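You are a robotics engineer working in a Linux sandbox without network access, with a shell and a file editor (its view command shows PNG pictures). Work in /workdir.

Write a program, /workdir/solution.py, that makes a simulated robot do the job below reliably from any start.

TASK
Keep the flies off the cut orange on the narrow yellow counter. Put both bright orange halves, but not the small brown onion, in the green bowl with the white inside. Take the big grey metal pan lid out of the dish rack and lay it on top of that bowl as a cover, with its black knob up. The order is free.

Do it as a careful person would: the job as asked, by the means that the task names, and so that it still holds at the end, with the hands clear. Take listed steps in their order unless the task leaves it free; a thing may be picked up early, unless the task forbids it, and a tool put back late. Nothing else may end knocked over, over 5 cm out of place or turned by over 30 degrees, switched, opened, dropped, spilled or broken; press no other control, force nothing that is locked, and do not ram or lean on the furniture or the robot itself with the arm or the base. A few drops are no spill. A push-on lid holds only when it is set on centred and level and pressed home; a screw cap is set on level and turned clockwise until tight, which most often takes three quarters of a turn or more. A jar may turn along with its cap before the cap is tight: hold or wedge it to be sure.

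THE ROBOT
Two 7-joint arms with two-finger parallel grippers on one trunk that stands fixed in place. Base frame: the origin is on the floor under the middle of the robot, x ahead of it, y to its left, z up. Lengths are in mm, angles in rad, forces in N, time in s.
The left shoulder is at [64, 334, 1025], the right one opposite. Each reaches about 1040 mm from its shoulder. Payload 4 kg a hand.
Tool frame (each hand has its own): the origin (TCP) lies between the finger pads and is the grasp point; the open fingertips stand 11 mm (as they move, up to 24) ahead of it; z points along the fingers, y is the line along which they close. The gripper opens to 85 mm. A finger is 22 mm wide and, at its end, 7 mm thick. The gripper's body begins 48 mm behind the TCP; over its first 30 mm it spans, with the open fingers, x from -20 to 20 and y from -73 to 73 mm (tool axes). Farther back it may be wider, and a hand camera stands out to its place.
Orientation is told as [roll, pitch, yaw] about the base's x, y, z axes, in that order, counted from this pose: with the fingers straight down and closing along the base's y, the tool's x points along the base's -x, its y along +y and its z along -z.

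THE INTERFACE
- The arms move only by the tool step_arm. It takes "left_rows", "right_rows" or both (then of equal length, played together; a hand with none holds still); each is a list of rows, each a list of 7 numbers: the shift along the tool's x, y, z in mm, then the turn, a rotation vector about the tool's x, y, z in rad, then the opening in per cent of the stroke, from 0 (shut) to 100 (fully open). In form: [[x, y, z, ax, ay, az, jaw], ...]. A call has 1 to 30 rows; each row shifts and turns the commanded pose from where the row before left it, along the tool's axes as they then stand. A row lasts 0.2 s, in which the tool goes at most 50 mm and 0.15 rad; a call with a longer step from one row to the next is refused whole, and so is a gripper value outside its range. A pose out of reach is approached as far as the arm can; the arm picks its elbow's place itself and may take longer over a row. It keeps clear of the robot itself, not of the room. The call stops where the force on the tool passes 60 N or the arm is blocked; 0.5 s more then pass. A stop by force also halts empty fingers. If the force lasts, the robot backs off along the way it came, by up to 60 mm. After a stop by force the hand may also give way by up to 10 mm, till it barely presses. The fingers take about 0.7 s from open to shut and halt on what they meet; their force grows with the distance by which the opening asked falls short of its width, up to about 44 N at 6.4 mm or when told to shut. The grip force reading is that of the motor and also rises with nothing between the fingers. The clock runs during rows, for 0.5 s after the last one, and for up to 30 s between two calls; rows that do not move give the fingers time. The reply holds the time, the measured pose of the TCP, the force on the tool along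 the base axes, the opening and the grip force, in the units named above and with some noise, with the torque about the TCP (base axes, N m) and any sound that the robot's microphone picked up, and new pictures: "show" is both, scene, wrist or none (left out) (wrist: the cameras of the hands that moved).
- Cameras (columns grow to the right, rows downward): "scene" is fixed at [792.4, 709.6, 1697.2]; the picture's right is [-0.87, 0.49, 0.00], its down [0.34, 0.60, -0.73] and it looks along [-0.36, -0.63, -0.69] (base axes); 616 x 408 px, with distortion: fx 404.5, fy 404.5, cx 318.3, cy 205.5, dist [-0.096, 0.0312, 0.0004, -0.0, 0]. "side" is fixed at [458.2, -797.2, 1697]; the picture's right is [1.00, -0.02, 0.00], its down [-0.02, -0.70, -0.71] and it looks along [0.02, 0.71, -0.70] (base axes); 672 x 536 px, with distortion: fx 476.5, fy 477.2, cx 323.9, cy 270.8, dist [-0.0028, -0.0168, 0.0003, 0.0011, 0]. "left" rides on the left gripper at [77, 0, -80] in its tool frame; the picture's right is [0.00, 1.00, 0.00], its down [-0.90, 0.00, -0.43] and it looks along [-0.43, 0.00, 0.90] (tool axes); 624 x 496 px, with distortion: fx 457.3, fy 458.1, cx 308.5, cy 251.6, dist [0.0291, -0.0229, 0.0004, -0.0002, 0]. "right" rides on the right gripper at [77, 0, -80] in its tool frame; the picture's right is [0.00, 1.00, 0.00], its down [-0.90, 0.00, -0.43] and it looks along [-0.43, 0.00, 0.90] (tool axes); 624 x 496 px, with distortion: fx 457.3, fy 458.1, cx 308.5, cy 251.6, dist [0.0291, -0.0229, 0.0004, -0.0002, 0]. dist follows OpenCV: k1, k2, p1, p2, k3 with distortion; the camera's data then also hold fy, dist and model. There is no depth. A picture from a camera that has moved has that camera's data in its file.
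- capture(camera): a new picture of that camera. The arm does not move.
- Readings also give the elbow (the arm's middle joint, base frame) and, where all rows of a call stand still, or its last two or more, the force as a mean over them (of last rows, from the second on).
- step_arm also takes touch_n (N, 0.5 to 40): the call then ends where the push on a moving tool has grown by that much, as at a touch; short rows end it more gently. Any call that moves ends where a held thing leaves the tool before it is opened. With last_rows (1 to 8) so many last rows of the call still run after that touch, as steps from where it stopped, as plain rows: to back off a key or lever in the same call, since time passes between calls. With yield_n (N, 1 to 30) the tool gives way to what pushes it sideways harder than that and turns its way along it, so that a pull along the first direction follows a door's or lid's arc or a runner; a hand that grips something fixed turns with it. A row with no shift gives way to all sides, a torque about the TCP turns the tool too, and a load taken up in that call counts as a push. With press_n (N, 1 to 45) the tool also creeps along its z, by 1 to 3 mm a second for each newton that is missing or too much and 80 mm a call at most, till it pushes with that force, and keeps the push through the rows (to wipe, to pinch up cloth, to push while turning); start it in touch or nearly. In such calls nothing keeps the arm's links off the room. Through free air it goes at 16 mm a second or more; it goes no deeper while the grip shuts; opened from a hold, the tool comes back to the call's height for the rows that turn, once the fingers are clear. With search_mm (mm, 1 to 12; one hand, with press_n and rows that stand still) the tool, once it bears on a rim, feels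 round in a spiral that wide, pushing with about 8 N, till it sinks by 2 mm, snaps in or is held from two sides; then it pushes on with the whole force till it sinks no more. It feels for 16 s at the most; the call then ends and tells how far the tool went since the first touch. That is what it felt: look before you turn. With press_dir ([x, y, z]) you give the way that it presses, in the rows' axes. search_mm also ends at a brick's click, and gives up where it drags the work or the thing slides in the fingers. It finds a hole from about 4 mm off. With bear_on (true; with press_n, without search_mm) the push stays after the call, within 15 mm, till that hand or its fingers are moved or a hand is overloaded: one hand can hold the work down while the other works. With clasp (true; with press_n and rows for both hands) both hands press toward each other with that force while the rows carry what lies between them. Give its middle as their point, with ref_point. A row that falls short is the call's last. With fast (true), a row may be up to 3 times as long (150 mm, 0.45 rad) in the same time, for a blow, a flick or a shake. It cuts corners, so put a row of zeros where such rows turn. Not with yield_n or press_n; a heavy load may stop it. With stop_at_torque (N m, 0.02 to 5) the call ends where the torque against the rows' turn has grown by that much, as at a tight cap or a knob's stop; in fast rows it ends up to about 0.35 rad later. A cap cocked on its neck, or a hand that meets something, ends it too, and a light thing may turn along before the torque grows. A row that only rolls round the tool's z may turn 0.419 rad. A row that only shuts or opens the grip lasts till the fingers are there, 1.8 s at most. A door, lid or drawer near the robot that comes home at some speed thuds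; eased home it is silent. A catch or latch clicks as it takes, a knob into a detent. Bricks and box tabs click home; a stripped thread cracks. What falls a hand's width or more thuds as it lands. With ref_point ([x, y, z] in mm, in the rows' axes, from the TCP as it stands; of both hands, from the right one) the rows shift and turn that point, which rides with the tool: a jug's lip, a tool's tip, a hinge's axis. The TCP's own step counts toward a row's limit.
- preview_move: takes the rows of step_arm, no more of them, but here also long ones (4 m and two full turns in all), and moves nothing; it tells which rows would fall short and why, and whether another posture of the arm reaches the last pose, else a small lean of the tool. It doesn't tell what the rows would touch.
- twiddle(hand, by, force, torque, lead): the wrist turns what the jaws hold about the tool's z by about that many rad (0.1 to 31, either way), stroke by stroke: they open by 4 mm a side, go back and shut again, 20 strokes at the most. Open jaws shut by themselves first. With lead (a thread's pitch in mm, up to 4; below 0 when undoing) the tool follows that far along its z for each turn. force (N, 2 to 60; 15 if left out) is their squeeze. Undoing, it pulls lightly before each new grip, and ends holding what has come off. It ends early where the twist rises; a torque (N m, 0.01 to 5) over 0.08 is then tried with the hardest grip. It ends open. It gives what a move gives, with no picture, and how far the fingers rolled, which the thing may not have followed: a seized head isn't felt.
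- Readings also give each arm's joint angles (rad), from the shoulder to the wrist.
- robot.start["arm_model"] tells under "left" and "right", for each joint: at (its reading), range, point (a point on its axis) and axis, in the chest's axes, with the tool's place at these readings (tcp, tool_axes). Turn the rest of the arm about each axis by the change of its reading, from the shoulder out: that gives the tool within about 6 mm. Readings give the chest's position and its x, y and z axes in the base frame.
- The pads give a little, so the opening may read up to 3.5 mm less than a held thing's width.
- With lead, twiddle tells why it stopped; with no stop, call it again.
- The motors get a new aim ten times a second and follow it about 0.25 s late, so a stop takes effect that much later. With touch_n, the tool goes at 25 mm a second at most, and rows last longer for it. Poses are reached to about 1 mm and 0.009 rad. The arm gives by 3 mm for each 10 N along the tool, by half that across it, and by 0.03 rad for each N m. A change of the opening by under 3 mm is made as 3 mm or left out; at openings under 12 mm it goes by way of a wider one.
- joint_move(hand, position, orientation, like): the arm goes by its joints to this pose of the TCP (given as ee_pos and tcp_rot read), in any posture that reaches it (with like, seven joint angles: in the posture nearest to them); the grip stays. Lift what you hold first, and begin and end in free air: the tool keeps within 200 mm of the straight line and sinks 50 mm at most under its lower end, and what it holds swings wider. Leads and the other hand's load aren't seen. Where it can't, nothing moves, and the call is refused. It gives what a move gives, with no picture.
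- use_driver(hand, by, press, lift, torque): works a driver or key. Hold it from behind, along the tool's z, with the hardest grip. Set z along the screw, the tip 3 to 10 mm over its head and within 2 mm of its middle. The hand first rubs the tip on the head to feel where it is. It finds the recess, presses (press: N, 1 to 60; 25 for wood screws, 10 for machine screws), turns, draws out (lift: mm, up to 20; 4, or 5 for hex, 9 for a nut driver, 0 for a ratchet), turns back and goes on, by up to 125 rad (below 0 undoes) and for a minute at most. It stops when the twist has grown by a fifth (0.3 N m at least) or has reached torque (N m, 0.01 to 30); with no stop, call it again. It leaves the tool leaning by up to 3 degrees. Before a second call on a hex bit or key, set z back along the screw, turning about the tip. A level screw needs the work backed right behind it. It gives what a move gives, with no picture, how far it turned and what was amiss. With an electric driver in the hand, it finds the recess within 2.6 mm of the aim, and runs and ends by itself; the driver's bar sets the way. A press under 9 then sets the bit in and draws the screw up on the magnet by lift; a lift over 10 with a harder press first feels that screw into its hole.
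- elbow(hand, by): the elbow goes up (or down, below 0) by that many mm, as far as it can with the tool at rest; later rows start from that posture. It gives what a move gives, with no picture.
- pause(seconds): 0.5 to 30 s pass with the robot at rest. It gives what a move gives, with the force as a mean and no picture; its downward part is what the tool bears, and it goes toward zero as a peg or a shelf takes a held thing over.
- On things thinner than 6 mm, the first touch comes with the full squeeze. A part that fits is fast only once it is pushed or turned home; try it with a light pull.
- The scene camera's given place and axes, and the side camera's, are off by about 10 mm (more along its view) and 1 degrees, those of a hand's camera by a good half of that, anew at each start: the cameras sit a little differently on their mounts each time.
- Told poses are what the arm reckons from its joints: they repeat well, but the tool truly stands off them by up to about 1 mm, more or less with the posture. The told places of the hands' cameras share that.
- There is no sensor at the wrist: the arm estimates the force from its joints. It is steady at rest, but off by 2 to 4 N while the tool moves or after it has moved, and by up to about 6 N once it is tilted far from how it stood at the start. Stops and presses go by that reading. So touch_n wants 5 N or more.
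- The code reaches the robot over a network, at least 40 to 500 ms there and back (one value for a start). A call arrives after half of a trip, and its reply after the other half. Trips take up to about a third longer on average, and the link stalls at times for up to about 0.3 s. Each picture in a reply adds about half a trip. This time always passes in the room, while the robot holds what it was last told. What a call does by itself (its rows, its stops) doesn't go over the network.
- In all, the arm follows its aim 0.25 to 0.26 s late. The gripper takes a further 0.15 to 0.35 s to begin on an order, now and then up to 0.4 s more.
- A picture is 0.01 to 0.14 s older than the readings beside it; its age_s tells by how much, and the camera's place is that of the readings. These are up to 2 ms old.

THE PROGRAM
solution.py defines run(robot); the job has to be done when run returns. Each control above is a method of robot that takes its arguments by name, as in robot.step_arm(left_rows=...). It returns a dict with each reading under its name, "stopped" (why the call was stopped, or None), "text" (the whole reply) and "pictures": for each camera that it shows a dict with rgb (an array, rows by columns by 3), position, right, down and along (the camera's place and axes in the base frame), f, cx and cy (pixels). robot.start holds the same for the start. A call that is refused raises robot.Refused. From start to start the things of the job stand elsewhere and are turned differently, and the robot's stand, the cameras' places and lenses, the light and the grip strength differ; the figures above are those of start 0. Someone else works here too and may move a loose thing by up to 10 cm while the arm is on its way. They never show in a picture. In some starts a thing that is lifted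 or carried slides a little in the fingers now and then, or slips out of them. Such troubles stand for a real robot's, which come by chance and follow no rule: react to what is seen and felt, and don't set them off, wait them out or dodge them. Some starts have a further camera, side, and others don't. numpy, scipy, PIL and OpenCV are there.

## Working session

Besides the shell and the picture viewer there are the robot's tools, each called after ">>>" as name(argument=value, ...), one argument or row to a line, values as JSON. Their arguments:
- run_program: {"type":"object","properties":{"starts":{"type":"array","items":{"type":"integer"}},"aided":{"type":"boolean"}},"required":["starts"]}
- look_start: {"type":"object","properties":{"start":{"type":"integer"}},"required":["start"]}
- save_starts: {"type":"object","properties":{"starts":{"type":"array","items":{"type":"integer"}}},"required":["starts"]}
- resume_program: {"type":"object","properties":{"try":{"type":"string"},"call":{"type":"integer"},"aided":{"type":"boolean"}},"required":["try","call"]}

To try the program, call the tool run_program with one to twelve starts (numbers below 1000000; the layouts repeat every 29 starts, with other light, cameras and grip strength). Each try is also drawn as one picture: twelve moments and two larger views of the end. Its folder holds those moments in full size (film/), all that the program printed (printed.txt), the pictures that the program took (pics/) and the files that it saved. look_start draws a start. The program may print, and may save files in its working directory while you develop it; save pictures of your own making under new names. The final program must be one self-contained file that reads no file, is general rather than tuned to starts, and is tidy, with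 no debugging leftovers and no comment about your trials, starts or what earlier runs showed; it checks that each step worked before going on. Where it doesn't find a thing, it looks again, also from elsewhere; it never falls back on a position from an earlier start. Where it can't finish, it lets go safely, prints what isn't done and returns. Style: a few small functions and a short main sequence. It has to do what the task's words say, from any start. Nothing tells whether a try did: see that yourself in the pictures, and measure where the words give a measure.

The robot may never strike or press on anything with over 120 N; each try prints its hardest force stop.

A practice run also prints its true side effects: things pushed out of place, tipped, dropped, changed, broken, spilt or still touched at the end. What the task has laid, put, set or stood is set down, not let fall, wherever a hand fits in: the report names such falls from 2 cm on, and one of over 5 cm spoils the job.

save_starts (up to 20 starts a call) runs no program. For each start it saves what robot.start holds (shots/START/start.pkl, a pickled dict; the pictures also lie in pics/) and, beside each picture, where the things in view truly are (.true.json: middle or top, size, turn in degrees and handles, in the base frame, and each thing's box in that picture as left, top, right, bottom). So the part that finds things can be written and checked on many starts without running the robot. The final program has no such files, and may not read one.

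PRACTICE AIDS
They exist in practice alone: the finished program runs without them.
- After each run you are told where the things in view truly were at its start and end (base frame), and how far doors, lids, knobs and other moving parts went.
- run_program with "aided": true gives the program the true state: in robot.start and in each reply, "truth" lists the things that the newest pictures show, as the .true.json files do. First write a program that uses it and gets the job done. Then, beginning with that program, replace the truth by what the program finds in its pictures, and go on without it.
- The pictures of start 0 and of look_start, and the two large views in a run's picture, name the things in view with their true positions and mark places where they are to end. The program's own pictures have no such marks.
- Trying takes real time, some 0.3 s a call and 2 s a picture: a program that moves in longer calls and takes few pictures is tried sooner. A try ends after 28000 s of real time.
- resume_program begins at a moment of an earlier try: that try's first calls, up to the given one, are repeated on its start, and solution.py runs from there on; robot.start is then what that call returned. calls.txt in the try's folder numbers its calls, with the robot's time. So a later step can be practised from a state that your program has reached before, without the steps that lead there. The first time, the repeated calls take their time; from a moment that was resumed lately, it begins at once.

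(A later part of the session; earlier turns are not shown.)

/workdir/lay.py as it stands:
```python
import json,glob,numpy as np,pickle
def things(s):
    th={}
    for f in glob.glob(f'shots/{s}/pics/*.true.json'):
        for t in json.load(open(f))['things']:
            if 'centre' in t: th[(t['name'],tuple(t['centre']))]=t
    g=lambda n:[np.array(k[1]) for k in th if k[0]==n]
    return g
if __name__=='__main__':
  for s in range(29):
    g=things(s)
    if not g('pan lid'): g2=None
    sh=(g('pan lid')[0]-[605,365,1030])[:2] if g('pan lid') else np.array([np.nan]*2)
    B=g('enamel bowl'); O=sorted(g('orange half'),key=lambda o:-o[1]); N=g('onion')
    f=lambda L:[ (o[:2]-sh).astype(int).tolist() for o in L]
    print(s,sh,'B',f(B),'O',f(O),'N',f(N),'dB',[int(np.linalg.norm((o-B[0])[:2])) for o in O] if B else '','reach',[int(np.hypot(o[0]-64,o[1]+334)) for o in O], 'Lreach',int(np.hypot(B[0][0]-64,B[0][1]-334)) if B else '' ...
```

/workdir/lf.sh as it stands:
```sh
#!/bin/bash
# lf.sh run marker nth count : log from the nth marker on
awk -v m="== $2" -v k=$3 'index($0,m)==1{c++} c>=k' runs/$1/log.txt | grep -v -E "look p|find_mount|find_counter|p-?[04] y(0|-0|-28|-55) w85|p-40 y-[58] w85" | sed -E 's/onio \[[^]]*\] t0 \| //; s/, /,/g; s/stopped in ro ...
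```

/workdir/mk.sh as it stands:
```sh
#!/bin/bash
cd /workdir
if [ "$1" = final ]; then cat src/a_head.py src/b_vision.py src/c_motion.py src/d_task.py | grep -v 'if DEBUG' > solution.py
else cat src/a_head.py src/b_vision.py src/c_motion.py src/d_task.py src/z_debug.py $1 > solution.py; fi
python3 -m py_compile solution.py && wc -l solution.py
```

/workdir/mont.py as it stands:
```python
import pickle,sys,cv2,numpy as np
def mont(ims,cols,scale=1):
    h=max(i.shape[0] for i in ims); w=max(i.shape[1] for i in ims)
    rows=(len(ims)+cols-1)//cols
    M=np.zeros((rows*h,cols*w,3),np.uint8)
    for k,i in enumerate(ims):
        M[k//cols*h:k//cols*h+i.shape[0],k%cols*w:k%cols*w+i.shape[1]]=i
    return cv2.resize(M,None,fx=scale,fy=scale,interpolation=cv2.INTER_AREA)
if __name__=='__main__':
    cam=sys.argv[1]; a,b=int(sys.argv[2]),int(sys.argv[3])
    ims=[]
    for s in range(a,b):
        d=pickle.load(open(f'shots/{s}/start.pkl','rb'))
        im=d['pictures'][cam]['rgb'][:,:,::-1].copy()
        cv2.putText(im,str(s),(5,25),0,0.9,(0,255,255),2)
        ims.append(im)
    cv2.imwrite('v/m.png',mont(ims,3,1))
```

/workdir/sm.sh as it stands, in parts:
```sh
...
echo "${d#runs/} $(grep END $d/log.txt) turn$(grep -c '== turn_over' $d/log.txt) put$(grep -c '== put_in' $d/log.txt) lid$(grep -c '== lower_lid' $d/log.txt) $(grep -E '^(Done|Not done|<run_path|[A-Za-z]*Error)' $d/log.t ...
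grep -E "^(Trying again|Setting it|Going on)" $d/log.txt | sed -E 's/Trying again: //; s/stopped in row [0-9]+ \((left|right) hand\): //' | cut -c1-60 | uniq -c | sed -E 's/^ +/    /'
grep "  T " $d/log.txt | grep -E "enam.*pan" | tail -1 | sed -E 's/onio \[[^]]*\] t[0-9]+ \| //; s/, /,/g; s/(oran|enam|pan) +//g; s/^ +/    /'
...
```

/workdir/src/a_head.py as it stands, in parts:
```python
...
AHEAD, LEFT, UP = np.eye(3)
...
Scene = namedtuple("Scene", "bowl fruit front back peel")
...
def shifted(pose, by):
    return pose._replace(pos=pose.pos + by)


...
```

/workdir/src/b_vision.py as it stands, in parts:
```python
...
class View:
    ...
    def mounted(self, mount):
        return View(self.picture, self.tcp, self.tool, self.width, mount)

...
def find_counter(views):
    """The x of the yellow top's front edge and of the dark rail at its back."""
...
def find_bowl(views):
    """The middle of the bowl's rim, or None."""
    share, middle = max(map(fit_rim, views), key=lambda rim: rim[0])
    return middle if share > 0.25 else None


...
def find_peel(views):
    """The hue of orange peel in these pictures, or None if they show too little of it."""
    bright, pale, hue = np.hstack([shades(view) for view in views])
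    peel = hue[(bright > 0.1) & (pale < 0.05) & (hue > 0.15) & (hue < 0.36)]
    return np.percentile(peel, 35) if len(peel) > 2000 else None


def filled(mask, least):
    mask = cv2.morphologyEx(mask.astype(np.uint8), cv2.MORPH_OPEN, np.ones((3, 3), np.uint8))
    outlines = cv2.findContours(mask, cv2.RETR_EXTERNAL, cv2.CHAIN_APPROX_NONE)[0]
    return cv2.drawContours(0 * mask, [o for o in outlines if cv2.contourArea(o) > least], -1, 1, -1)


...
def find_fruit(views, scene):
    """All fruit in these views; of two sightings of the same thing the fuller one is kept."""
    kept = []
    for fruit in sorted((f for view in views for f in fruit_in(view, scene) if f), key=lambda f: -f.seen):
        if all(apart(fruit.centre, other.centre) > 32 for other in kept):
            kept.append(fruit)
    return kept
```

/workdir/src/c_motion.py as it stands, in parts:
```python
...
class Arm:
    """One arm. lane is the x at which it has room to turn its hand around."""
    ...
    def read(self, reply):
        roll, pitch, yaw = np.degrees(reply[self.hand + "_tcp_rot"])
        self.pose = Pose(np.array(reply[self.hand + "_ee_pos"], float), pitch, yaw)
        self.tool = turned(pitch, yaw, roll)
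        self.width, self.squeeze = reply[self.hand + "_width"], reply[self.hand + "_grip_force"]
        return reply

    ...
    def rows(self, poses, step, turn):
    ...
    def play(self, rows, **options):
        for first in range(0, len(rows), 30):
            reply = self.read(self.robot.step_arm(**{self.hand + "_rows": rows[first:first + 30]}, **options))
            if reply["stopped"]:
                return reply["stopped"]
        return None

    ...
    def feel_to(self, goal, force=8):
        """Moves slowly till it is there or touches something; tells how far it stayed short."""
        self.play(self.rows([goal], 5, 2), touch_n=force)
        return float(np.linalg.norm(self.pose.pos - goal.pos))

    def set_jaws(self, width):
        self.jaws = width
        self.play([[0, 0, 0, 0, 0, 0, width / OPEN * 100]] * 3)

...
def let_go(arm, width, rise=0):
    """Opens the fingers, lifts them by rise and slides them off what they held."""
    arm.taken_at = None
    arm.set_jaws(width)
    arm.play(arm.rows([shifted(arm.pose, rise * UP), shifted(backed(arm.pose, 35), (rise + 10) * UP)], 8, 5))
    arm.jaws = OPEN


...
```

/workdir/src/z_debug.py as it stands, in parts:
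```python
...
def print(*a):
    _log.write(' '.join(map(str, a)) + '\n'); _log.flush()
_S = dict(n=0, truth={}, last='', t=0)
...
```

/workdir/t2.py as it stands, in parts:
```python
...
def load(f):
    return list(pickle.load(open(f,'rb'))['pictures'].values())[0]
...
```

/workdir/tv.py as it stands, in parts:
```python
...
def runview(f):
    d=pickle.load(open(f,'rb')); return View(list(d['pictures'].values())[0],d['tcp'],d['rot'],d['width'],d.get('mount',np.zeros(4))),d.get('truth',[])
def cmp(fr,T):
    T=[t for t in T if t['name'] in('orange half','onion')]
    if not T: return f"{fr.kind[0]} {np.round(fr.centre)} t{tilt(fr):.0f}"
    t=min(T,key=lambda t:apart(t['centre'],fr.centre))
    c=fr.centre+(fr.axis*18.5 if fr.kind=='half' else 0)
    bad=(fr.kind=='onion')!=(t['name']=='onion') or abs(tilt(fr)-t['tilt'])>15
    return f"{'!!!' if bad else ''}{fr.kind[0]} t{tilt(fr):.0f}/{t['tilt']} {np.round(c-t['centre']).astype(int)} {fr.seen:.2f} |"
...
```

```bash
cd /workdir && ls runs/020_start5/*.pkl | sed 's/.*\///' | tr '\n' ' ' | cut -c1-900; echo; cat t9.py | head -40; grep -n "" runs/020_start3/calls.txt | tail -22 | cut -c1-140
```

```text
p01_survey.pkl p02_survey.pkl p03_survey.pkl p04_take.pkl p05_survey.pkl p06_survey.pkl p07_survey.pkl p08_take.pkl p09_survey.pkl p10_survey.pkl p11_survey.pkl p12_take.pkl p13_put_in_bowl.pkl p14_survey.pkl p15_survey.pkl p16_survey.pkl p17_take.pkl p18_survey.pkl p19_survey.pkl p20_survey.pkl p21_take.pkl p22_survey.pkl p23_survey.pkl p24_survey.pkl p25_take.pkl p26_survey.pkl p27_survey.pkl p28_survey.pkl p29_take.pkl p30_survey.pkl p31_survey.pkl p32_survey.pkl p33_take.pkl p34_survey.pkl p35_survey.pkl p36_survey.pkl p37_take.pkl p38_survey.pkl p39_survey.pkl p40_survey.pkl p41_take.pkl p42_survey.pkl p43_survey.pkl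 p44_survey.pkl p45_take.pkl p46_survey.pkl p47_survey.pkl p48_survey.pkl p49_take.pkl p50_put_in_bowl.pkl p51_survey.pkl p52_survey.pkl p53_survey.pkl p54_knob_in_rack_left.pkl p55_knob_in_rack_left.pkl p56_knob_in_rack_left.pkl p57_knob_in_rack_left.pkl p58_knob_in_rac

from tv import *
from mont import mont
ims=[]
for a in sys.argv[1:]:
    d,n=a.split(':'); d=glob.glob(f'runs/{d}')[0]
    fs=sorted(glob.glob(d+'/p*.pkl')); m=pickle.load(open(fs[3],'rb'))['mount']
    peel=find_peel([runview(f)[0] for f in fs[:3]])
    v,T=runview(glob.glob(f'{d}/p{n}_*')[0]); v=v.mounted(m)
    bright,pale,hue=shades(v); hue=hue/peel
    skin = (hue > 0.5) & (hue < 1.47) & (pale < 0.3) & (bright > 0.015)
    cut = filled((hue >= 1.47) & (hue < 2.05) & (pale < 0.07) & (bright > 0.1), 100)
    H=[t for t in T if t['name']=='orange half']
    t=min(H,key=lambda t:np.linalg.norm(v.project(np.array(t['centre'],float))-v.middle))
    u,w=v.project(np.array(t['centre'],float)).astype(int); R=110
    im=v.rgb[:,:,::-1].astype(np.uint8); hm=cv2.applyColorMap(np.clip(hue*85,0,255).astype(np.uint8),cv2.COLORMAP_JET)
    mk=im//3; mk[skin]=(0,0,255); mk[cut>0]=(0,255,255)
    c=[cv2.getRectSubPix(x,(2*R,2*R),(float(u),float(w))) for x in (im,hm,mk)]
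    cv2.putText(c[0],a[-10:],(2,14),0,0.5,(255,255,0),1); ims.append(np.vstack(c))
    core=cv2.circle(np.zeros(hue.shape,np.uint8),(int(u),int(w)),15,1,-1)>0
    print(a,round(peel,3),t['tilt'],'hue',np.percentile(hue[core],[10,50,90]).round(2),'pale',np.percentile(pale[core],[10,50,90]).round(3),'br',np.median(bright[core]).round(2))
cv2.imwrite('v/m.png',np.hstack(ims))
150:150 231.0 s step_arm
151:151 231.2 s capture
152:152 233.7 s step_arm
153:153 235.1 s step_arm
154:154 235.2 s capture
155:155 237.1 s step_arm
156:156 239.1 s step_arm
157:157 239.2 s preview_move
158:158 240.2 s step_arm
159:159 240.4 s capture
160:160 240.6 s preview_move
161:161 242.3 s step_arm
162:162 242.4 s capture
163:163 242.9 s capture
164:164 244.9 s step_arm
165:165 247.0 s step_arm
166:166 250.0 s step_arm
167:167 256.3 s joint_move
168:168 257.5 s step_arm
169:169 259.5 s step_arm
170:170 261.9 s step_arm
171:171 275.2 s joint_move
```

```bash
cd /workdir && python3 t9.py 020_start5:21 020_start5:25 020_start5:41 020_start5:20 2>&1 | tail -5; cat tv.py | head -30
```

```text
020_start5:21 0.268 104 hue [1.36 1.4  1.43] pale [0. 0. 0.] br 0.23
020_start5:25 0.268 104 hue [1.37 1.4  1.43] pale [0. 0. 0.] br 0.23
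020_start5:41 0.268 104 hue [1.37 1.4  1.44] pale [0. 0. 0.] br 0.25
020_start5:20 0.268 180 hue [1.65 1.67 1.69] pale [0.001 0.001 0.002] br 0.68
import pickle,sys,time,glob,os
DEBUG=int(os.environ.get('D',0))
exec(open('src/a_head.py').read()+open('src/b_vision.py').read())
from lay import things
def startview(s,h='right'):
    d=pickle.load(open(f'shots/{s}/start.pkl','rb')); r,p,y=np.degrees(d[h+'_tcp_rot'])
    return View(d['pictures'][h],np.array(d[h+'_ee_pos']),turned(p,y,r),d[h+'_width'])
def runview(f):
    d=pickle.load(open(f,'rb')); return View(list(d['pictures'].values())[0],d['tcp'],d['rot'],d['width'],d.get('mount',np.zeros(4))),d.get('truth',[])
def cmp(fr,T):
    T=[t for t in T if t['name'] in('orange half','onion')]
    if not T: return f"{fr.kind[0]} {np.round(fr.centre)} t{tilt(fr):.0f}"
    t=min(T,key=lambda t:apart(t['centre'],fr.centre))
    c=fr.centre+(fr.axis*18.5 if fr.kind=='half' else 0)
    bad=(fr.kind=='onion')!=(t['name']=='onion') or abs(tilt(fr)-t['tilt'])>15
    return f"{'!!!' if bad else ''}{fr.kind[0]} t{tilt(fr):.0f}/{t['tilt']} {np.round(c-t['centre']).astype(int)} {fr.seen:.2f} |"
if __name__=='__main__':
  for s in range(40):
    g=things(s); v=startview(s); t0=time.time(); m=find_mount([v]); v=v.mounted(m)
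    b=find_bowl([v]); B=g('enamel bowl'); sh=g('pan lid')[0][0]-605
    e=find_counter([v])
    T=[dict(name=n,centre=o,tilt=0) for n in('orange half','onion') for o in g(n)]
    print(s,'B',None if b is None else np.round((b-B[0])[:2],1),np.array(e)-sh,*[cmp(f,T) for f in find_fruit([v],Scene(B[0],[],460+sh,688+sh))])
```

View /workdir/v/m.png

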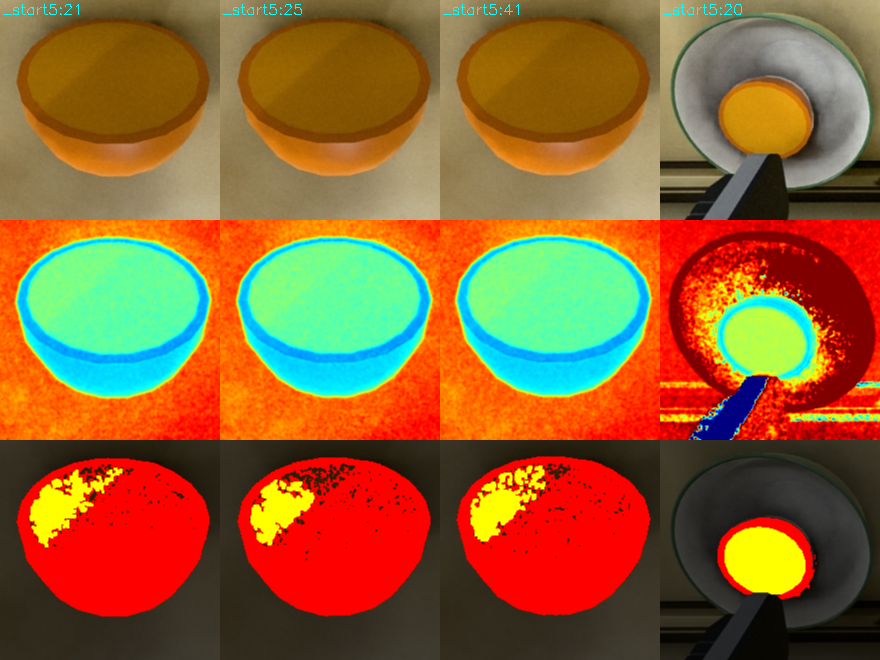

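```bash
cd /workdir && cat tv3.py; ls runs; du -sh runs
```

```text
from tv import *
from multiprocessing import Pool
def job(d):
    fs=sorted(glob.glob(d+'/p*.pkl')); out=[]; n=0; seenkeys=set()
    m=[pickle.load(open(f,'rb'))['mount'] for f in fs[3:4]][0]
    sv=[runview(f)[0].mounted(m) for f in fs[:3]]; e=[*find_counter(sv),find_peel(sv)]
    for f in fs:
        if not f.endswith(('survey.pkl','take.pkl')): continue
        v,T=runview(f); v=v.mounted(m)
        key=(tuple(np.round(v.tcp/10)),str([(t['centre']) for t in T if t['name']=='orange half']))
        if key in seenkeys: continue
        seenkeys.add(key)
        Bt=[t['centre'] for t in T if t['name']=='enamel bowl']
        if Bt: B=at_height(Bt[0],RIM)
        elif 'B' not in dir(): B=np.array([0,0,RIM])
        F=find_fruit([v],Scene(B,[],*e))
        for t in T:
            if t['name'] not in('orange half','onion'): continue
            c=np.array(t['centre'],float); sc=v.focal[0]/np.linalg.norm(c-v.origin)
            ring=v.project(c)+[heading(a)[:2]*sc*40 for a in range(0,360,10)]
            vis=map_coordinates(v.free,ring.T[::-1],order=0).mean()
            if vis<0.85: continue
            n+=1
            cs=[fr.centre+(fr.axis*18.5 if fr.kind=='half' else 0) for fr in F]
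            if not F or min(apart(x,c) for x in cs)>30: out.append(f"{f[5:-4]} MISSING {t['name']} {t['centre']} t{t['tilt']} vis{vis:.2f}"); continue
            k=int(np.argmin([apart(x,c) for x in cs])); fr=F[k]
            if (fr.kind=='onion')!=(t['name']=='onion') or (fr.kind=='half' and (abs(tilt(fr)-t['tilt'])>15 or apart(cs[k],c)>7)):
                out.append(f"{f[5:-4]} {t['name'][:3]} {cmp(fr,[t])} inbowl={int(apart(c,B)<75)}")
    return n,out
if __name__=='__main__':
    ds=sum([sorted(glob.glob(f'runs/{a}*')) for a in sys.argv[1:]],[])
    with Pool(2) as p: R=p.map(job,ds)
    for n,out in R:
        for o in out: print(o)
    print(sum(len(o) for n,o in R),'bad of',sum(n for n,o in R))
003_start0
004_start0
005_start0
006_start0
006_start11
006_start2
007_start0
008_start0
009_start0
010_start0
011_start0
012_start0
013_start0
014_start15
015_start0
015_start26
015_start28
015_start6
016_start0
016_start15
016_start22
016_start28
016_start6
016_start7
017_start15
017_start22
017_start26
017_start28
017_start6
017_start7
018_start13
018_start22
018_start26
018_start5
018_start6
018_start7
019_start13
019_start15
019_start26
019_start5
019_start6
019_start7
020_start1
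020_start13
020_start2
020_start22
020_start26
020_start3
020_start4
020_start5
020_start6
020_start7
2.7G	runs
```

```bash
cd /workdir && time OMP_NUM_THREADS=1 python3 tv3.py 017 018 020 > v/base.txt; cut -c1-110 v/base.txt | tail -60
```

```text
017_start26/p17_take MISSING onion [563.0, -827.0, 921.0] t0 vis1.00
017_start26/p24_survey ora h t146/140 [-5 17  0] 1.18 | inbowl=1
017_start26/p24_survey ora h t173/179 [-7  3  6] 1.19 | inbowl=1
017_start6/p04_take MISSING orange half [589.0, -416.0, 914.0] t0 vis1.00
017_start6/p08_take ora h t0/0 [  4 -16   0] 1.04 | inbowl=0
017_start6/p12_take ora h t0/0 [ 3 -9  0] 1.05 | inbowl=0
017_start6/p16_take ora h t0/0 [ 3 -7  0] 0.96 | inbowl=0
018_start13/p101_survey ora !!!h t135/165 [ 3 11  4] 1.18 | inbowl=1
018_start13/p101_survey MISSING orange half [587.0, -172.0, 922.0] t164 vis1.00
018_start13/p102_survey MISSING orange half [587.0, -172.0, 922.0] t164 vis1.00
018_start13/p103_survey MISSING orange half [587.0, -172.0, 922.0] t164 vis1.00
018_start13/p110_survey MISSING orange half [587.0, -172.0, 922.0] t164 vis1.00
018_start13/p145_take ora !!!h t99/164 [11  1 10] 1.17 | inbowl=1
018_start13/p146_survey ora !!!h t156/173 [ 20  -4 -30] 1.18 | inbowl=1
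018_start13/p146_survey ora h t156/164 [-18  -1  -1] 1.18 | inbowl=1
018_start13/p151_survey MISSING orange half [586.0, -167.0, 922.0] t164 vis1.00
018_start13/p152_survey MISSING orange half [586.0, -167.0, 922.0] t164 vis1.00
018_start13/p156_survey ora h t145/157 [ 8  1 -4] 1.17 | inbowl=1
018_start13/p159_take MISSING orange half [604.0, -169.0, 923.0] t157 vis1.00
018_start13/p165_survey ora !!!h t112/127 [-2  2 14] 1.17 | inbowl=1
018_start13/p171_survey ora !!!h t78/139 [ 1  1 27] 1.17 | inbowl=1
018_start13/p19_survey ora !!!h t169/134 [-14  10   8] 1.16 | inbowl=1
018_start13/p30_survey ora !!!h t130/154 [ 8 -7  0] 1.17 | inbowl=1
018_start13/p33_take ora h t156/154 [-6  9 10] 1.14 | inbowl=1
018_start13/p45_survey ora !!!h t155/176 [ 15   1 -17] 1.18 | inbowl=1
018_start22/p41_take ora !!!h t156/127 [-3 -6 -2] 1.17 | inbowl=1
018_start26/p13_take MISSING onion [563.0, -827.0, 921.0] t0 vis1.00
018_start26/p49_survey ora !!!h t102/178 [  7 -11  12] 0.95 | inbowl=1
018_start5/p21_take MISSING orange half [612.0, -272.0, 921.0] t178 vis1.00
018_start5/p28_survey ora h t122/127 [ 7  3 -5] 1.17 | inbowl=1
018_start6/p04_take ora h t0/0 [  5 -14   0] 1.03 | inbowl=0
018_start7/p101_survey MISSING orange half [577.0, -169.0, 922.0] t164 vis1.00
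018_start7/p102_survey MISSING orange half [577.0, -169.0, 922.0] t164 vis1.00
018_start7/p103_survey ora h t150/159 [ -2 -11   2] 1.19 | inbowl=1
018_start7/p103_survey MISSING orange half [577.0, -169.0, 922.0] t164 vis1.00
018_start7/p117_survey ora h t165/159 [-8 -1  5] 1.19 | inbowl=1
018_start7/p117_survey MISSING orange half [577.0, -169.0, 922.0] t164 vis1.00
018_start7/p148_survey MISSING orange half [586.0, -170.0, 923.0] t156 vis1.00
018_start7/p153_survey ora !!!h t141/172 [1 6 7] 1.18 | inbowl=1
018_start7/p153_survey MISSING orange half [586.0, -170.0, 923.0] t156 vis1.00
018_start7/p154_survey MISSING orange half [586.0, -170.0, 923.0] t156 vis0.92
018_start7/p176_survey MISSING orange half [586.0, -170.0, 923.0] t156 vis1.00
018_start7/p27_survey ora !!!h t123/140 [ 6 -1  2] 1.17 | inbowl=1
020_start1/p21_take MISSING onion [563.0, -712.0, 921.0] t0 vis1.00
020_start13/p19_survey ora !!!h t117/133 [ 3 -1  7] 1.17 | inbowl=1
020_start22/p08_take MISSING orange half [631.0, -696.0, 914.0] t0 vis1.00
020_start26/p13_take MISSING onion [563.0, -827.0, 921.0] t0 vis1.00
020_start26/p17_take ora !!!o t0/104 [-5 -2 -5] 1.17 | inbowl=0
020_start3/p13_take MISSING onion [563.0, -728.0, 921.0] t0 vis1.00
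020_start3/p17_take MISSING onion [563.0, -728.0, 921.0] t0 vis1.00
020_start3/p19_survey ora !!!h t119/178 [ 7 15  6] 1.09 | inbowl=1
020_start3/p23_survey ora h t172/177 [-7  2  7] 1.19 | inbowl=1
020_start4/p13_take MISSING onion [563.0, -511.0, 921.0] t0 vis1.00
020_start5/p04_take MISSING onion [563.0, -710.0, 921.0] t0 vis1.00
020_start5/p21_take MISSING orange half [601.0, -514.0, 926.0] t104 vis1.00
020_start5/p52_survey ora h t123/128 [ 10   4 -10] 1.17 | inbowl=1
020_start5/p52_survey ora h t172/174 [ 6  5 -7] 1.18 | inbowl=1
020_start6/p04_take MISSING orange half [589.0, -416.0, 914.0] t0 vis1.00
020_start6/p08_take MISSING orange half [589.0, -416.0, 914.0] t0 vis1.00
61 bad of 827
real	0m58.443s
user	1m48.470s
sys	0m1.607s
```

```bash
cd /workdir && python3 t9.py 020_start6:04 020_start6:08 020_start22:08 020_start26:17 017_start6:08 2>&1 | tail -5; for s in 6 22 26 2; do grep -B4 -A1 "no longer where" runs/020_start$s/log.txt | sed -E 's/ q\[[^]]*\]//; s/(oran|enam|pan) +//g; s/, /,/g' | cut -c1-150 | grep -E "T |find_fr|look"; done
```

```text
020_start6:04 0.25 0 hue [0.94 0.96 0.99] pale [0.003 0.034 0.181] br 0.86
020_start6:08 0.25 0 hue [0.87 0.92 0.96] pale [0.    0.007 0.063] br 0.43
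020_start22:08 0.237 0 hue [0.87 0.91 0.99] pale [0.    0.    0.002] br 0.2
020_start26:17 0.247 104 hue [1.41 1.43 1.45] pale [0. 0. 0.] br 0.22
017_start6:08 0.25 0 hue [0.85 0.9  0.97] pale [0.    0.002 0.031] br 0.3
     T [563,26,925] t0 | onio [563,-527,921] t0 | [547,-319,914] t0 | [589,-416,914] t0 | [605,515,1030] t105
   look p04_take
   find_fruit h [548,-324,914] t0 s1.04 | h [557,-537,916] t153 s0.66
     T [536,-139,925] t0 | onio [563,-803,921] t0 | [571,-625,914] t0 | [631,-696,914] t0 | [605,365,1030] t105
   look p04_take
   find_fruit o [564,-804,921] t0 s1.04 | h [571,-626,914] t0 s0.57
     T [583,-356,925] t0 | onio [563,-827,921] t0 | [597,-373,921] t180 | [585,-616,926] t104 | [605,365,1030] t105
   look p17_take
   find_fruit o [580,-618,921] t0 s1.17
     T [587,-74,925] t0 | onio [563,-636,921] t0 | [593,-80,922] t164 | [598,-476,914] t0 | [605,465,1030] t105
   look p13_take
   find_fruit h [598,-477,914] t0 s0.86 | o [564,-635,921] t0 s0.54
```

View /workdir/v/m.png

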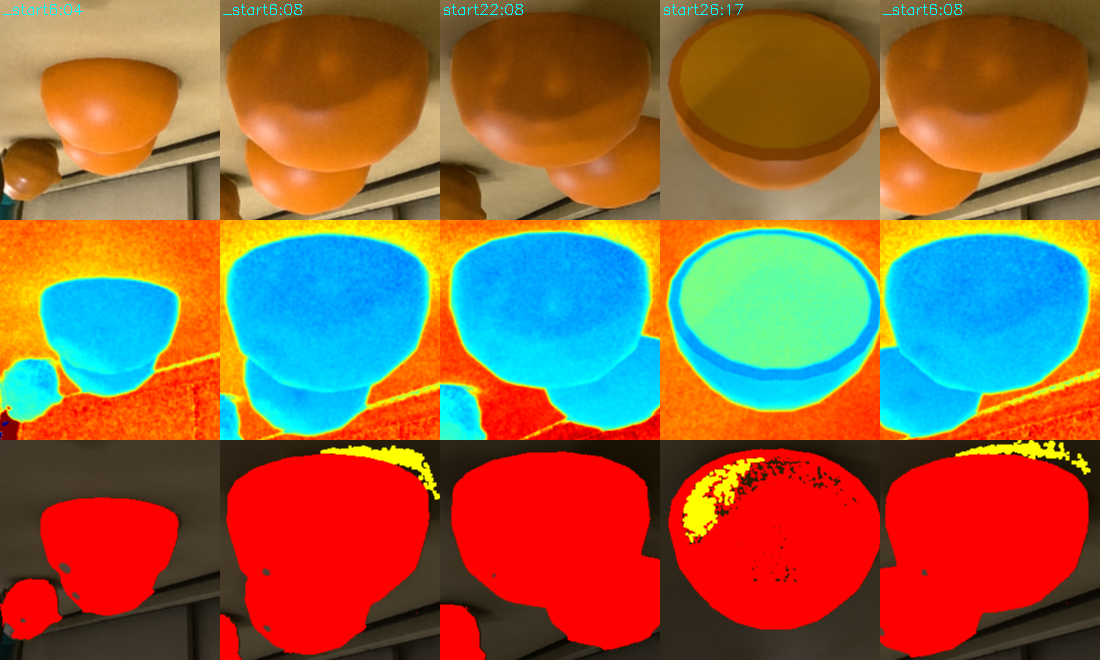

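```bash
cd /workdir && python3 - <<'E'
p='src/b_vision.py'; s=open(p).read()
s=s.replace('''    skin = (hue > 0.5) & (hue < 1.47) & (pale < 0.3) & (bright > 0.015)
''','''    ringed = filled((hue > 0.5) & (hue < 1.12) & (pale < 0.3) & (bright > 0.015), 300) > 0
    hue[ringed & (hue > 1.28) & (hue < 1.7) & (pale < 0.07)] = 1.7  # shaded flesh is told by its ring of peel
    skin = (hue > 0.5) & (hue < 1.47) & (pale < 0.3) & (bright > 0.015)
''')
open(p,'w').write(s)
E
OMP_NUM_THREADS=1 python3 tv3.py 017 018 020 > v/new.txt; diff v/base.txt v/new.txt | grep '^[<>]' | cut -c1-110
```

```text
< 018_start13/p101_survey ora !!!h t135/165 [ 3 11  4] 1.18 | inbowl=1
< 018_start13/p145_take ora !!!h t99/164 [11  1 10] 1.17 | inbowl=1
< 018_start13/p33_take ora h t156/154 [-6  9 10] 1.14 | inbowl=1
> 018_start13/p33_take ora !!!h t126/154 [ 2 -9  1] 1.14 | inbowl=1
< 018_start22/p41_take ora !!!h t156/127 [-3 -6 -2] 1.17 | inbowl=1
> 018_start22/p41_take ora !!!h t178/127 [ -4 -10  -3] 1.17 | inbowl=1
> 018_start7/p101_survey ora h t173/159 [-6 -5  7] 1.18 | inbowl=1
< 018_start7/p153_survey ora !!!h t141/172 [1 6 7] 1.18 | inbowl=1
< 020_start26/p17_take ora !!!o t0/104 [-5 -2 -5] 1.17 | inbowl=0
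< 61 bad of 827
> 58 bad of 827
```

```bash
cd /workdir && ./lf.sh 020_start1 put_in_bowl 2 42 150 | grep -v -E "unreachable|find_bowl|^ r  [347] .*w85.*/85" | sed -E 's/ \| \[6[05]5,[0-9]+,1030\] t105//; s/\[569,-256,925\] t0 \| //' | uniq | cut -c1-120; grep -B8 "no place to look" runs/020_start22/log.txt | sed -E 's/(oran|enam|pan) +//g; s/, /,/g' | cut -c1-150
```

```text
== put_in_bowl 102.3
   best_pose [ 577. -279.  941.] p0 y300 clear 50
   best_pose [ 556. -487.  936.] p0 y300 clear 56
 r  7  [555,-488,997] p0 y-60 w84.9/85 g0.0 F[-1,-2,-5] t106 
   find_fruit h [560,-486,914] t178 s1.18
 r 13t [560,-486,937] p0 y-60 w84.9/85 g0.0 F[0,-1,-4] t110 
  T [635,-539,915] t174 | [513,-618,914] t0
 r  3  [560,-486,937] p0 y-60 w63.9/64 g0.1 F[0,-1,-4] t111 
  T [637,-539,914] t180 | [513,-618,914] t0
Trying again: the fingers closed on nothing
== recover 111.3
 r  3  [560,-486,937] p0 y-60 w84.9/85 g0.1 F[0,-1,-4] t113 
 r  7  [560,-486,982] p0 y-60 w84.9/85 g0.0 F[0,0,-3] t115 
 r  4  [540,-486,1032] p0 y-60 w84.9/85 g0.0 F[0,-1,-4] t117 
 r  6  [505,-130,1170] p0 y-0 w84.9/85 g0.0 F[-1,0,0] t122 
  T [637,-539,914] t180 | [513,-618,914] t0
 r  6  [511,-369,1171] p-0 y-28 w84.9/85 g0.0 F[1,-1,-2] t125 
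  T [637,-539,914] t180 | [513,-618,914] t0
 r  6  [490,-601,1160] p-4 y-55 w84.9/85 g0.1 F[-2,-1,-2] t127 
   find_fruit h [509,-616,914] t0 s1.19 | h [633,-538,915] t177 s1.17 | o [558,-708,921] t0 s1.17
== put_in_bowl 127.3
   best_pose [ 577. -278.  941.] p0 y300 clear 50
   best_pose [ 634. -538.  937.] p0 y320 clear 7
 r  8  [634,-538,997] p-0 y-40 w84.9/85 g0.0 F[0,0,-3] t131 
   find_fruit h [636,-539,914] t178 s1.18 | h [510,-617,914] t0 s0.53
 r 13t [637,-539,937] p0 y-40 w84.9/85 g0.1 F[0,-1,-2] t135 
 r  3  [637,-539,938] p-0 y-40 w68.3/64 g15.2 F[0,-2,0] t137 
  T [637,-540,914] t180 | [513,-618,914] t0
   best_pose [ 585. -272.  946.] p0 y320 clear 56
 r 18  [584,-272,1012] p0 y-40 w68.1/64 g15.3 F[0,-3,-4] t141 
  T [585,-273,988] t180 | [513,-618,914] t0
  T [585,-273,988] t179 | [513,-618,914] t0
 r  4  [585,-272,976] p0 y-40 w68.1/64 g15.0 F[0,0,-2] t143 
  T [586,-272,952] t180 | [513,-618,914] t0
 r  6t [586,-271,946] p0 y-40 w68.1/64 g15.1 F[0,-1,-4] t145 
  T [586,-272,921] t180 | [513,-618,914] t0
 r  3  [586,-271,945] p0 y-40 w77.3/77 g0.1 F[0,-1,-3] t146 
 r  7  [586,-271,991] p0 y-40 w77.3/77 g0.0 F[0,0,-3] t148 
  T [586,-272,921] t180 | [513,-618,914] t0
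     T [536,-139,925] t0 | [552,-122,922] t180 | [631,-696,914] t0 | [605,365,1030] t105
 r  3  [553,-121,947] p0 y50 w76.9/77 g0.0 F[1,0,1] q[-0.2,1.1,-1.6,1.3,1.1,1.7,2.9] t114 
     T [536,-139,925] t0 | [552,-122,921] t179 | [631,-696,914] t0 | [605,365,1030] t105
 r  7  [553,-121,993] p0 y50 w76.9/77 g0.0 F[1,2,-1] q[-0.2,1.0,-1.6,1.2,1.1,1.8,2.9] t116 
 r  4  [533,-121,1042] p0 y50 w84.8/85 g0.1 F[0,0,-1] q[-0.1,1.0,-1.6,1.2,1.0,1.8,2.9] t117 
   unreachable [ 505. -130. 1170.] 0 0
   unreachable [ 510. -370. 1170.] 0 -28
   unreachable [ 490. -600. 1160.] -4 -55
Trying again: no place to look from is in reach
```

```bash
cd /workdir && cat > t13.py <<'E'
from tv import *
DEBUG=2
for a in sys.argv[1:]:
    d,n=a.split(':'); d='runs/'+d
    fs=sorted(glob.glob(d+'/p*.pkl')); m=pickle.load(open(fs[3],'rb'))['mount']
    sv=[runview(f)[0].mounted(m) for f in fs[:3]]; e=[*find_counter(sv),find_peel(sv)]
    v,T=runview(glob.glob(f'{d}/p{n}_*')[0]); v=v.mounted(m)
    B=find_bowl(sv)
    print(a,e,[cmp(f,T) for f in find_fruit([v],Scene(B,[],*e))])
E
D=2 python3 t13.py 020_start5:21 020_start5:25 020_start26:17 2>&1 | cut -c1-200; sed -n 1,3p tv.py
```

```text
      fruit [ 603. -512.  920.] True 496 82 [('o', np.float64(1.34)), ('d', np.float64(1.47))] 1.43
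020_start5:21 [np.float64(466.0), np.float64(685.0), np.float32(0.2681739)] []
      fruit [ 604. -511.  920.] False 494 405 [('o', np.float64(2.62)), ('d', np.float64(1.55))] 0.6
020_start5:25 [np.float64(466.0), np.float64(685.0), np.float32(0.2681739)] ['h t101/104 [3 2 3] 1.17 |']
      fruit [ 587. -616.  920.] False 557 463 [('o', np.float64(2.73)), ('d', np.float64(1.71))] 0.47
020_start26:17 [np.float64(461.0), np.float64(678.0), np.float32(0.24654837)] ['h t104/104 [ 1  0 -1] 1.17 |']
import pickle,sys,time,glob,os
DEBUG=int(os.environ.get('D',0))
exec(open('src/a_head.py').read()+open('src/b_vision.py').read())
```

```bash
cd /workdir && sed -i 's/(hue > 0.5) \& (hue < 1.12)/(hue > 0.5) \& (hue < 1.19)/' src/b_vision.py && OMP_NUM_THREADS=1 python3 tv3.py 016 017 018 020 > v/new2.txt; grep -v '^016' v/new2.txt | diff v/new.txt - | grep '^[<>]' | cut -c1-110; grep '^016' v/new2.txt | grep -v "inbowl=1" | cut -c1-100
cat > src/x_press.py <<'E'
def run(robot):
    left = Arm(robot, "left"); left.jaws = 0
    for force in (10, 15, 20, 25):
        print('force', force)
        left.feel_to(shifted(left.pose, -12 * UP), force)
        left.play([[0] * 7] * 3)
    let_go(left, 52, rise=7)
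E
./mk.sh src/x_press.py
```

```text
< 017_start26/p24_survey ora h t146/140 [-5 17  0] 1.18 | inbowl=1
> 018_start13/p101_survey ora !!!h t136/165 [ 3 11  5] 1.18 | inbowl=1
> 018_start13/p103_survey MISSING orange half [553.0, -167.0, 951.0] t165 vis1.00
< 018_start13/p146_survey ora !!!h t156/173 [ 20  -4 -30] 1.18 | inbowl=1
< 018_start13/p146_survey ora h t156/164 [-18  -1  -1] 1.18 | inbowl=1
< 018_start13/p151_survey MISSING orange half [586.0, -167.0, 922.0] t164 vis1.00
> 018_start13/p146_survey MISSING orange half [586.0, -167.0, 922.0] t164 vis1.00
> 018_start13/p151_survey ora !!!h t153/173 [ 20  18 -33] 1.18 | inbowl=1
> 018_start13/p151_survey ora h t153/164 [-18  21  -4] 1.18 | inbowl=1
< 018_start13/p156_survey ora h t145/157 [ 8  1 -4] 1.17 | inbowl=1
> 018_start13/p156_survey ora !!!h t128/157 [ 7 -2  7] 1.17 | inbowl=1
< 018_start13/p165_survey ora !!!h t112/127 [-2  2 14] 1.17 | inbowl=1
< 018_start13/p171_survey ora !!!h t78/139 [ 1  1 27] 1.17 | inbowl=1
< 018_start13/p19_survey ora !!!h t169/134 [-14  10   8] 1.16 | inbowl=1
< 018_start13/p30_survey ora !!!h t130/154 [ 8 -7  0] 1.17 | inbowl=1
> 018_start13/p171_survey ora !!!h t166/139 [-11   4   5] 1.17 | inbowl=1
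> 018_start13/p30_survey ora !!!h t132/154 [ 4  7 11] 1.17 | inbowl=1
< 018_start13/p45_survey ora !!!h t155/176 [ 15   1 -17] 1.18 | inbowl=1
< 018_start7/p103_survey ora h t150/159 [ -2 -11   2] 1.19 | inbowl=1
> 018_start7/p103_survey ora h t150/159 [ -4 -11   6] 1.19 | inbowl=1
< 018_start7/p117_survey ora h t165/159 [-8 -1  5] 1.19 | inbowl=1
> 018_start7/p117_survey ora h t148/159 [ -3 -11   4] 1.19 | inbowl=1
> 018_start7/p148_survey ora !!!h t152/172 [ 1 -5  6] 1.19 | inbowl=1
> 018_start7/p176_survey ora h t162/172 [ 10  -8 -22] 1.19 | inbowl=1
< 018_start7/p27_survey ora !!!h t123/140 [ 6 -1  2] 1.17 | inbowl=1
< 020_start13/p19_survey ora !!!h t117/133 [ 3 -1  7] 1.17 | inbowl=1
< 020_start3/p23_survey ora h t172/177 [-7  2  7] 1.19 | inbowl=1
< 020_start5/p21_take MISSING orange half [601.0, -514.0, 926.0] t104 vis1.00
> 020_start5/p21_take ora !!!h t177/104 [  7   7 -12] 1.17 | inbowl=0
< 58 bad of 827
> 020_start7/p18_survey ora !!!h t134/164 [  2 -10   9] 1.18 | inbowl=1
> 72 bad of 1080
016_start15/p04_take ora h t0/0 [ 10 -10   0] 1.04 | inbowl=0
016_start15/p08_take ora h t0/0 [ 10 -10   0] 1.04 | inbowl=0
016_start15/p12_take MISSING onion [613.0, -510.0, 921.0] t0 vis1.00
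016_start15/p16_take MISSING onion [613.0, -510.0, 921.0] t0 vis1.00
016_start22/p25_take ora !!!h t155/180 [-2  6  1] 1.07 | inbowl=0
016_start22/p33_take ora !!!h t154/180 [-2  6  1] 1.07 | inbowl=0
016_start22/p41_take ora !!!h t154/180 [-2  6  1] 1.02 | inbowl=0
016_start6/p04_take ora h t0/0 [  5 -13   0] 1.03 | inbowl=0
016_start6/p08_take MISSING orange half [589.0, -416.0, 914.0] t0 vis0.86
016_start6/p12_take MISSING orange half [589.0, -416.0, 914.0] t0 vis1.00
016_start6/p12_take MISSING onion [563.0, -527.0, 921.0] t0 vis0.92
016_start6/p33_take ora h t180/180 [ 8 -8  0] 1.05 | inbowl=0
016_start7/p05_survey ora h t90/104 [-3 11  7] 1.17 | inbowl=0
016_start7/p32_survey MISSING orange half [613.0, -516.0, 926.0] t104 vis1.00
016_start7/p33_survey ora !!!h t0/104 [ 14 -12 -12] 1.16 | inbowl=0
985 solution.py
```

>>> resume_program(
  try="020_start3",
  call=153,
  aided=true,
)

```text
start 3: the program ran to its end; ended at 250 s after 10 calls; force stops 0; side effects: none; picture: runs/021_start3/film.png
truly, at the start (base frame, mm): orange half middle [541.0, -424.0, 914.0], turned 59.0 degrees; enamel bowl middle [547.0, -188.0, 925.0], turned 12.0 degrees; orange half middle [544.0, -634.0, 914.0], turned 172.0 degrees; pan lid middle [605.0, 415.0, 1030.0], turned 180.0 degrees; dish soap bottle middle [735.0, 38.0, 1026.0], turned 0.0 degrees; left hutch door middle [726.0, -353.0, 1199.0], slid to 0.0 (shut 0.0, open 500.0); salad bowl middle [705.0, 195.0, 1002.0], turned 0.0 degrees; mixing bowl middle [705.0, 195.0, 962.0], turned 0.0 degrees
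truly, at the end (base frame, mm): orange half middle [572.0, -209.0, 923.0], turned -29.0 degrees; enamel bowl middle [546.0, -188.0, 925.0], turned 13.0 degrees; orange half middle [521.0, -168.0, 935.0], turned -178.0 degrees; pan lid middle [524.0, -179.0, 978.0], turned 156.0 degrees; counter drawer middle [644.0, -298.0, 751.0], slid to 45.0 (shut 0.0, open 312.0); dish soap bottle middle [735.0, 38.0, 1026.0], turned 0.0 degrees; left hutch door middle [726.0, -353.0, 1199.0], slid to 0.0 (shut 0.0, open 500.0); onion middle [563.0, -728.0, 921.0], turned 0.0 degrees; salad bowl middle [705.0, 195.0, 1002.0], turned 0.0 degrees; mixing bowl middle [705.0, 195.0, 962.0], turned 0.0 degrees
truly, parts that move: left hutch door slides from 0 (shut) to 500 (open) mm: 0 at the start, 0 to 0 on the way, 0 at the end; counter drawer slides from 0 (shut) to 312 (open) mm: 45 at the start, 45 to 45 on the way, 45 at the end; right hutch door slides from 0 (shut) to 500 (open) mm: 0 at the start, 0 to 0 on the way, 0 at the end
```

```bash
cd /workdir && sed -E 's/ q\[[^]]*\]//; s/(oran|enam|pan) +//g; s/, /,/g; s/stopped in//; s/\(left hand\): the force.*/TOUCH/; s/onio \[[^]]*\] t0 \| //' runs/021_start3/log.txt | cut -c1-120; python3 t9.py 020_start5:21 016_start7:32 016_start7:33 016_start22:25 020_start7:18| tail -5
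```

```text
force 10
 l  3t [537,-186,1004] p62 y157 w27.5/0 g36.3 F[0,0,1] t236  row 3 TOUCH
     T [546,-188,925] t0 | [523,-169,928] t175 | [574,-210,925] t144 | [544,-188,982] t3
 l  3  [536,-185,1005] p62 y158 w27.5/0 g37.4 F[0,0,2] t238 
     T [546,-188,925] t0 | [523,-169,928] t175 | [574,-210,925] t144 | [543,-188,982] t3
force 15
 l  3t [538,-186,1002] p63 y158 w27.5/0 g37.0 F[1,0,13] t239 
     T [546,-188,925] t0 | [523,-169,928] t175 | [574,-210,924] t145 | [544,-189,980] t2
 l  3  [538,-186,1002] p63 y158 w27.5/0 g37.2 F[1,0,13] t240 
force 20
 l  3t [538,-186,1000] p63 y158 w27.5/0 g37.3 F[1,1,24] t241 
     T [546,-188,925] t0 | [521,-168,934] t176 | [572,-209,923] t154 | [545,-189,978] t0
 l  3  [538,-186,1000] p63 y158 w27.5/0 g37.3 F[1,1,24] t243 
force 25
 l  3t [539,-186,997] p64 y158 w27.5/0 g36.5 F[0,2,34] t244 
     T [546,-188,925] t0 | [521,-168,934] t176 | [572,-209,923] t155 | [545,-189,978] t0
 l  3  [539,-186,997] p64 y158 w27.5/0 g36.8 F[0,2,34] t245 
 l  3  [538,-186,997] p64 y158 w52.5/52 g0.1 F[1,0,3] t248 
     T [546,-188,925] t0 | [521,-168,935] t176 | [572,-209,923] t155 | [545,-189,979] t0
 l  7  [508,-174,1001] p62 y157 w52.5/52 g0.0 F[2,0,4] t250 
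     T [546,-188,925] t0 | [521,-168,935] t177 | [572,-209,923] t155 | [524,-179,978] t0
020_start5:21 0.268 104 hue [1.36 1.4  1.43] pale [0. 0. 0.] br 0.23
016_start7:32 0.25 104 hue [1.02 1.04 1.06] pale [0.    0.004 0.022] br 0.58
016_start7:33 0.25 104 hue [0.93 0.95 0.97] pale [0. 0. 0.] br 0.28
016_start22:25 0.236 180 hue [0.87 0.91 0.94] pale [0. 0. 0.] br 0.18
020_start7:18 0.25 164 hue [1.69 1.71 1.73] pale [0.023 0.034 0.041] br 0.86
```

View /workdir/v/m.png

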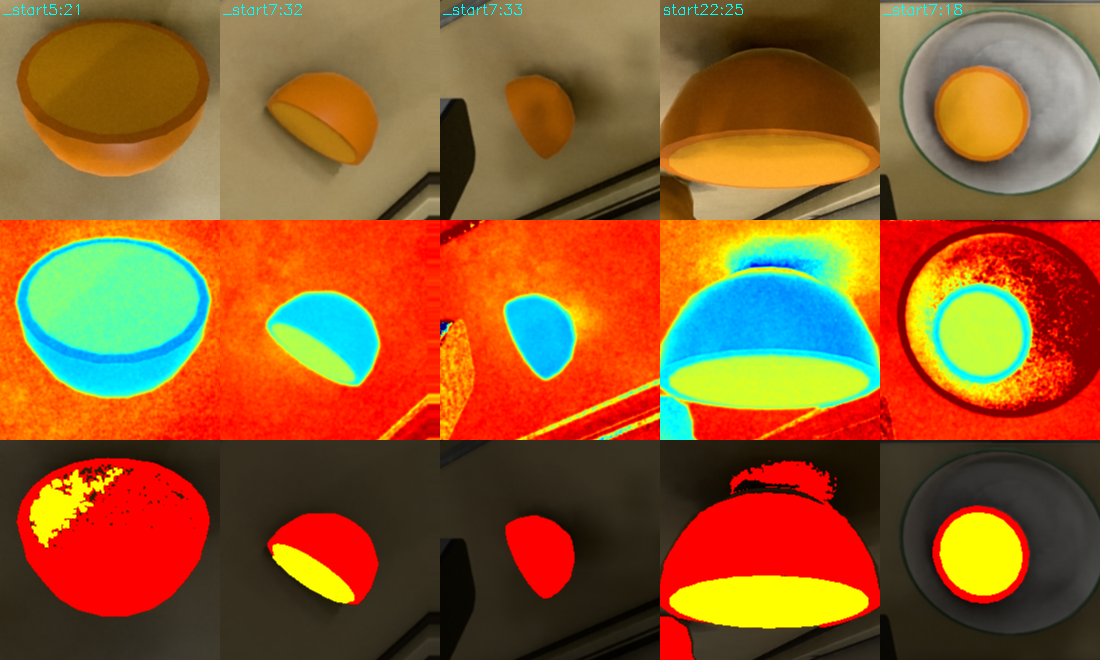

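```bash
cd /workdir && cat > src/x_press.py <<'E'
def run(robot):
    left = Arm(robot, "left"); left.jaws = 0
    def show():
        r = _S['reply']; print('   keys', [k for k in r if not k.startswith(('right', 'left_', 'chest'))]); print('   ', r['text'][:260].replace('\n', ' / '))
    for force in (15, 20):
        print('force', force)
        left.feel_to(shifted(left.pose, -12 * UP), force); show()
    left.set_jaws(52); show()
    for k in range(4):
        left.play(left.rows([shifted(left.pose, 8 * UP)], 8, 5)); show()
E
./mk.sh src/x_press.py
```

```text
988 solution.py
```

>>> resume_program(
  try="020_start3",
  call=153,
  aided=true,
)

```text
start 3: the program ran to its end; ended at 244 s after 7 calls; force stops 0; side effects: none; picture: runs/022_start3/film.png
truly, at the start (base frame, mm): orange half middle [541.0, -424.0, 914.0], turned 59.0 degrees; enamel bowl middle [547.0, -188.0, 925.0], turned 12.0 degrees; orange half middle [544.0, -634.0, 914.0], turned 172.0 degrees; pan lid middle [605.0, 415.0, 1030.0], turned 180.0 degrees; dish soap bottle middle [735.0, 38.0, 1026.0], turned 0.0 degrees; left hutch door middle [726.0, -353.0, 1199.0], slid to 0.0 (shut 0.0, open 500.0); salad bowl middle [705.0, 195.0, 1002.0], turned 0.0 degrees; mixing bowl middle [705.0, 195.0, 962.0], turned 0.0 degrees
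truly, at the end (base frame, mm): enamel bowl middle [546.0, -188.0, 925.0], turned 13.0 degrees; pan lid middle [545.0, -188.0, 978.0], turned 157.0 degrees; dish soap bottle middle [735.0, 38.0, 1026.0], turned 0.0 degrees; counter drawer middle [644.0, -298.0, 751.0], slid to 45.0 (shut 0.0, open 312.0); left hutch door middle [726.0, -353.0, 1199.0], slid to 0.0 (shut 0.0, open 500.0); onion middle [563.0, -728.0, 921.0], turned 0.0 degrees; salad bowl middle [705.0, 195.0, 1002.0], turned 0.0 degrees; mixing bowl middle [705.0, 195.0, 962.0], turned 0.0 degrees
truly, parts that move: left hutch door slides from 0 (shut) to 500 (open) mm: 0 at the start, 0 to 0 on the way, 0 at the end; counter drawer slides from 0 (shut) to 312 (open) mm: 45 at the start, 45 to 45 on the way, 45 at the end
```

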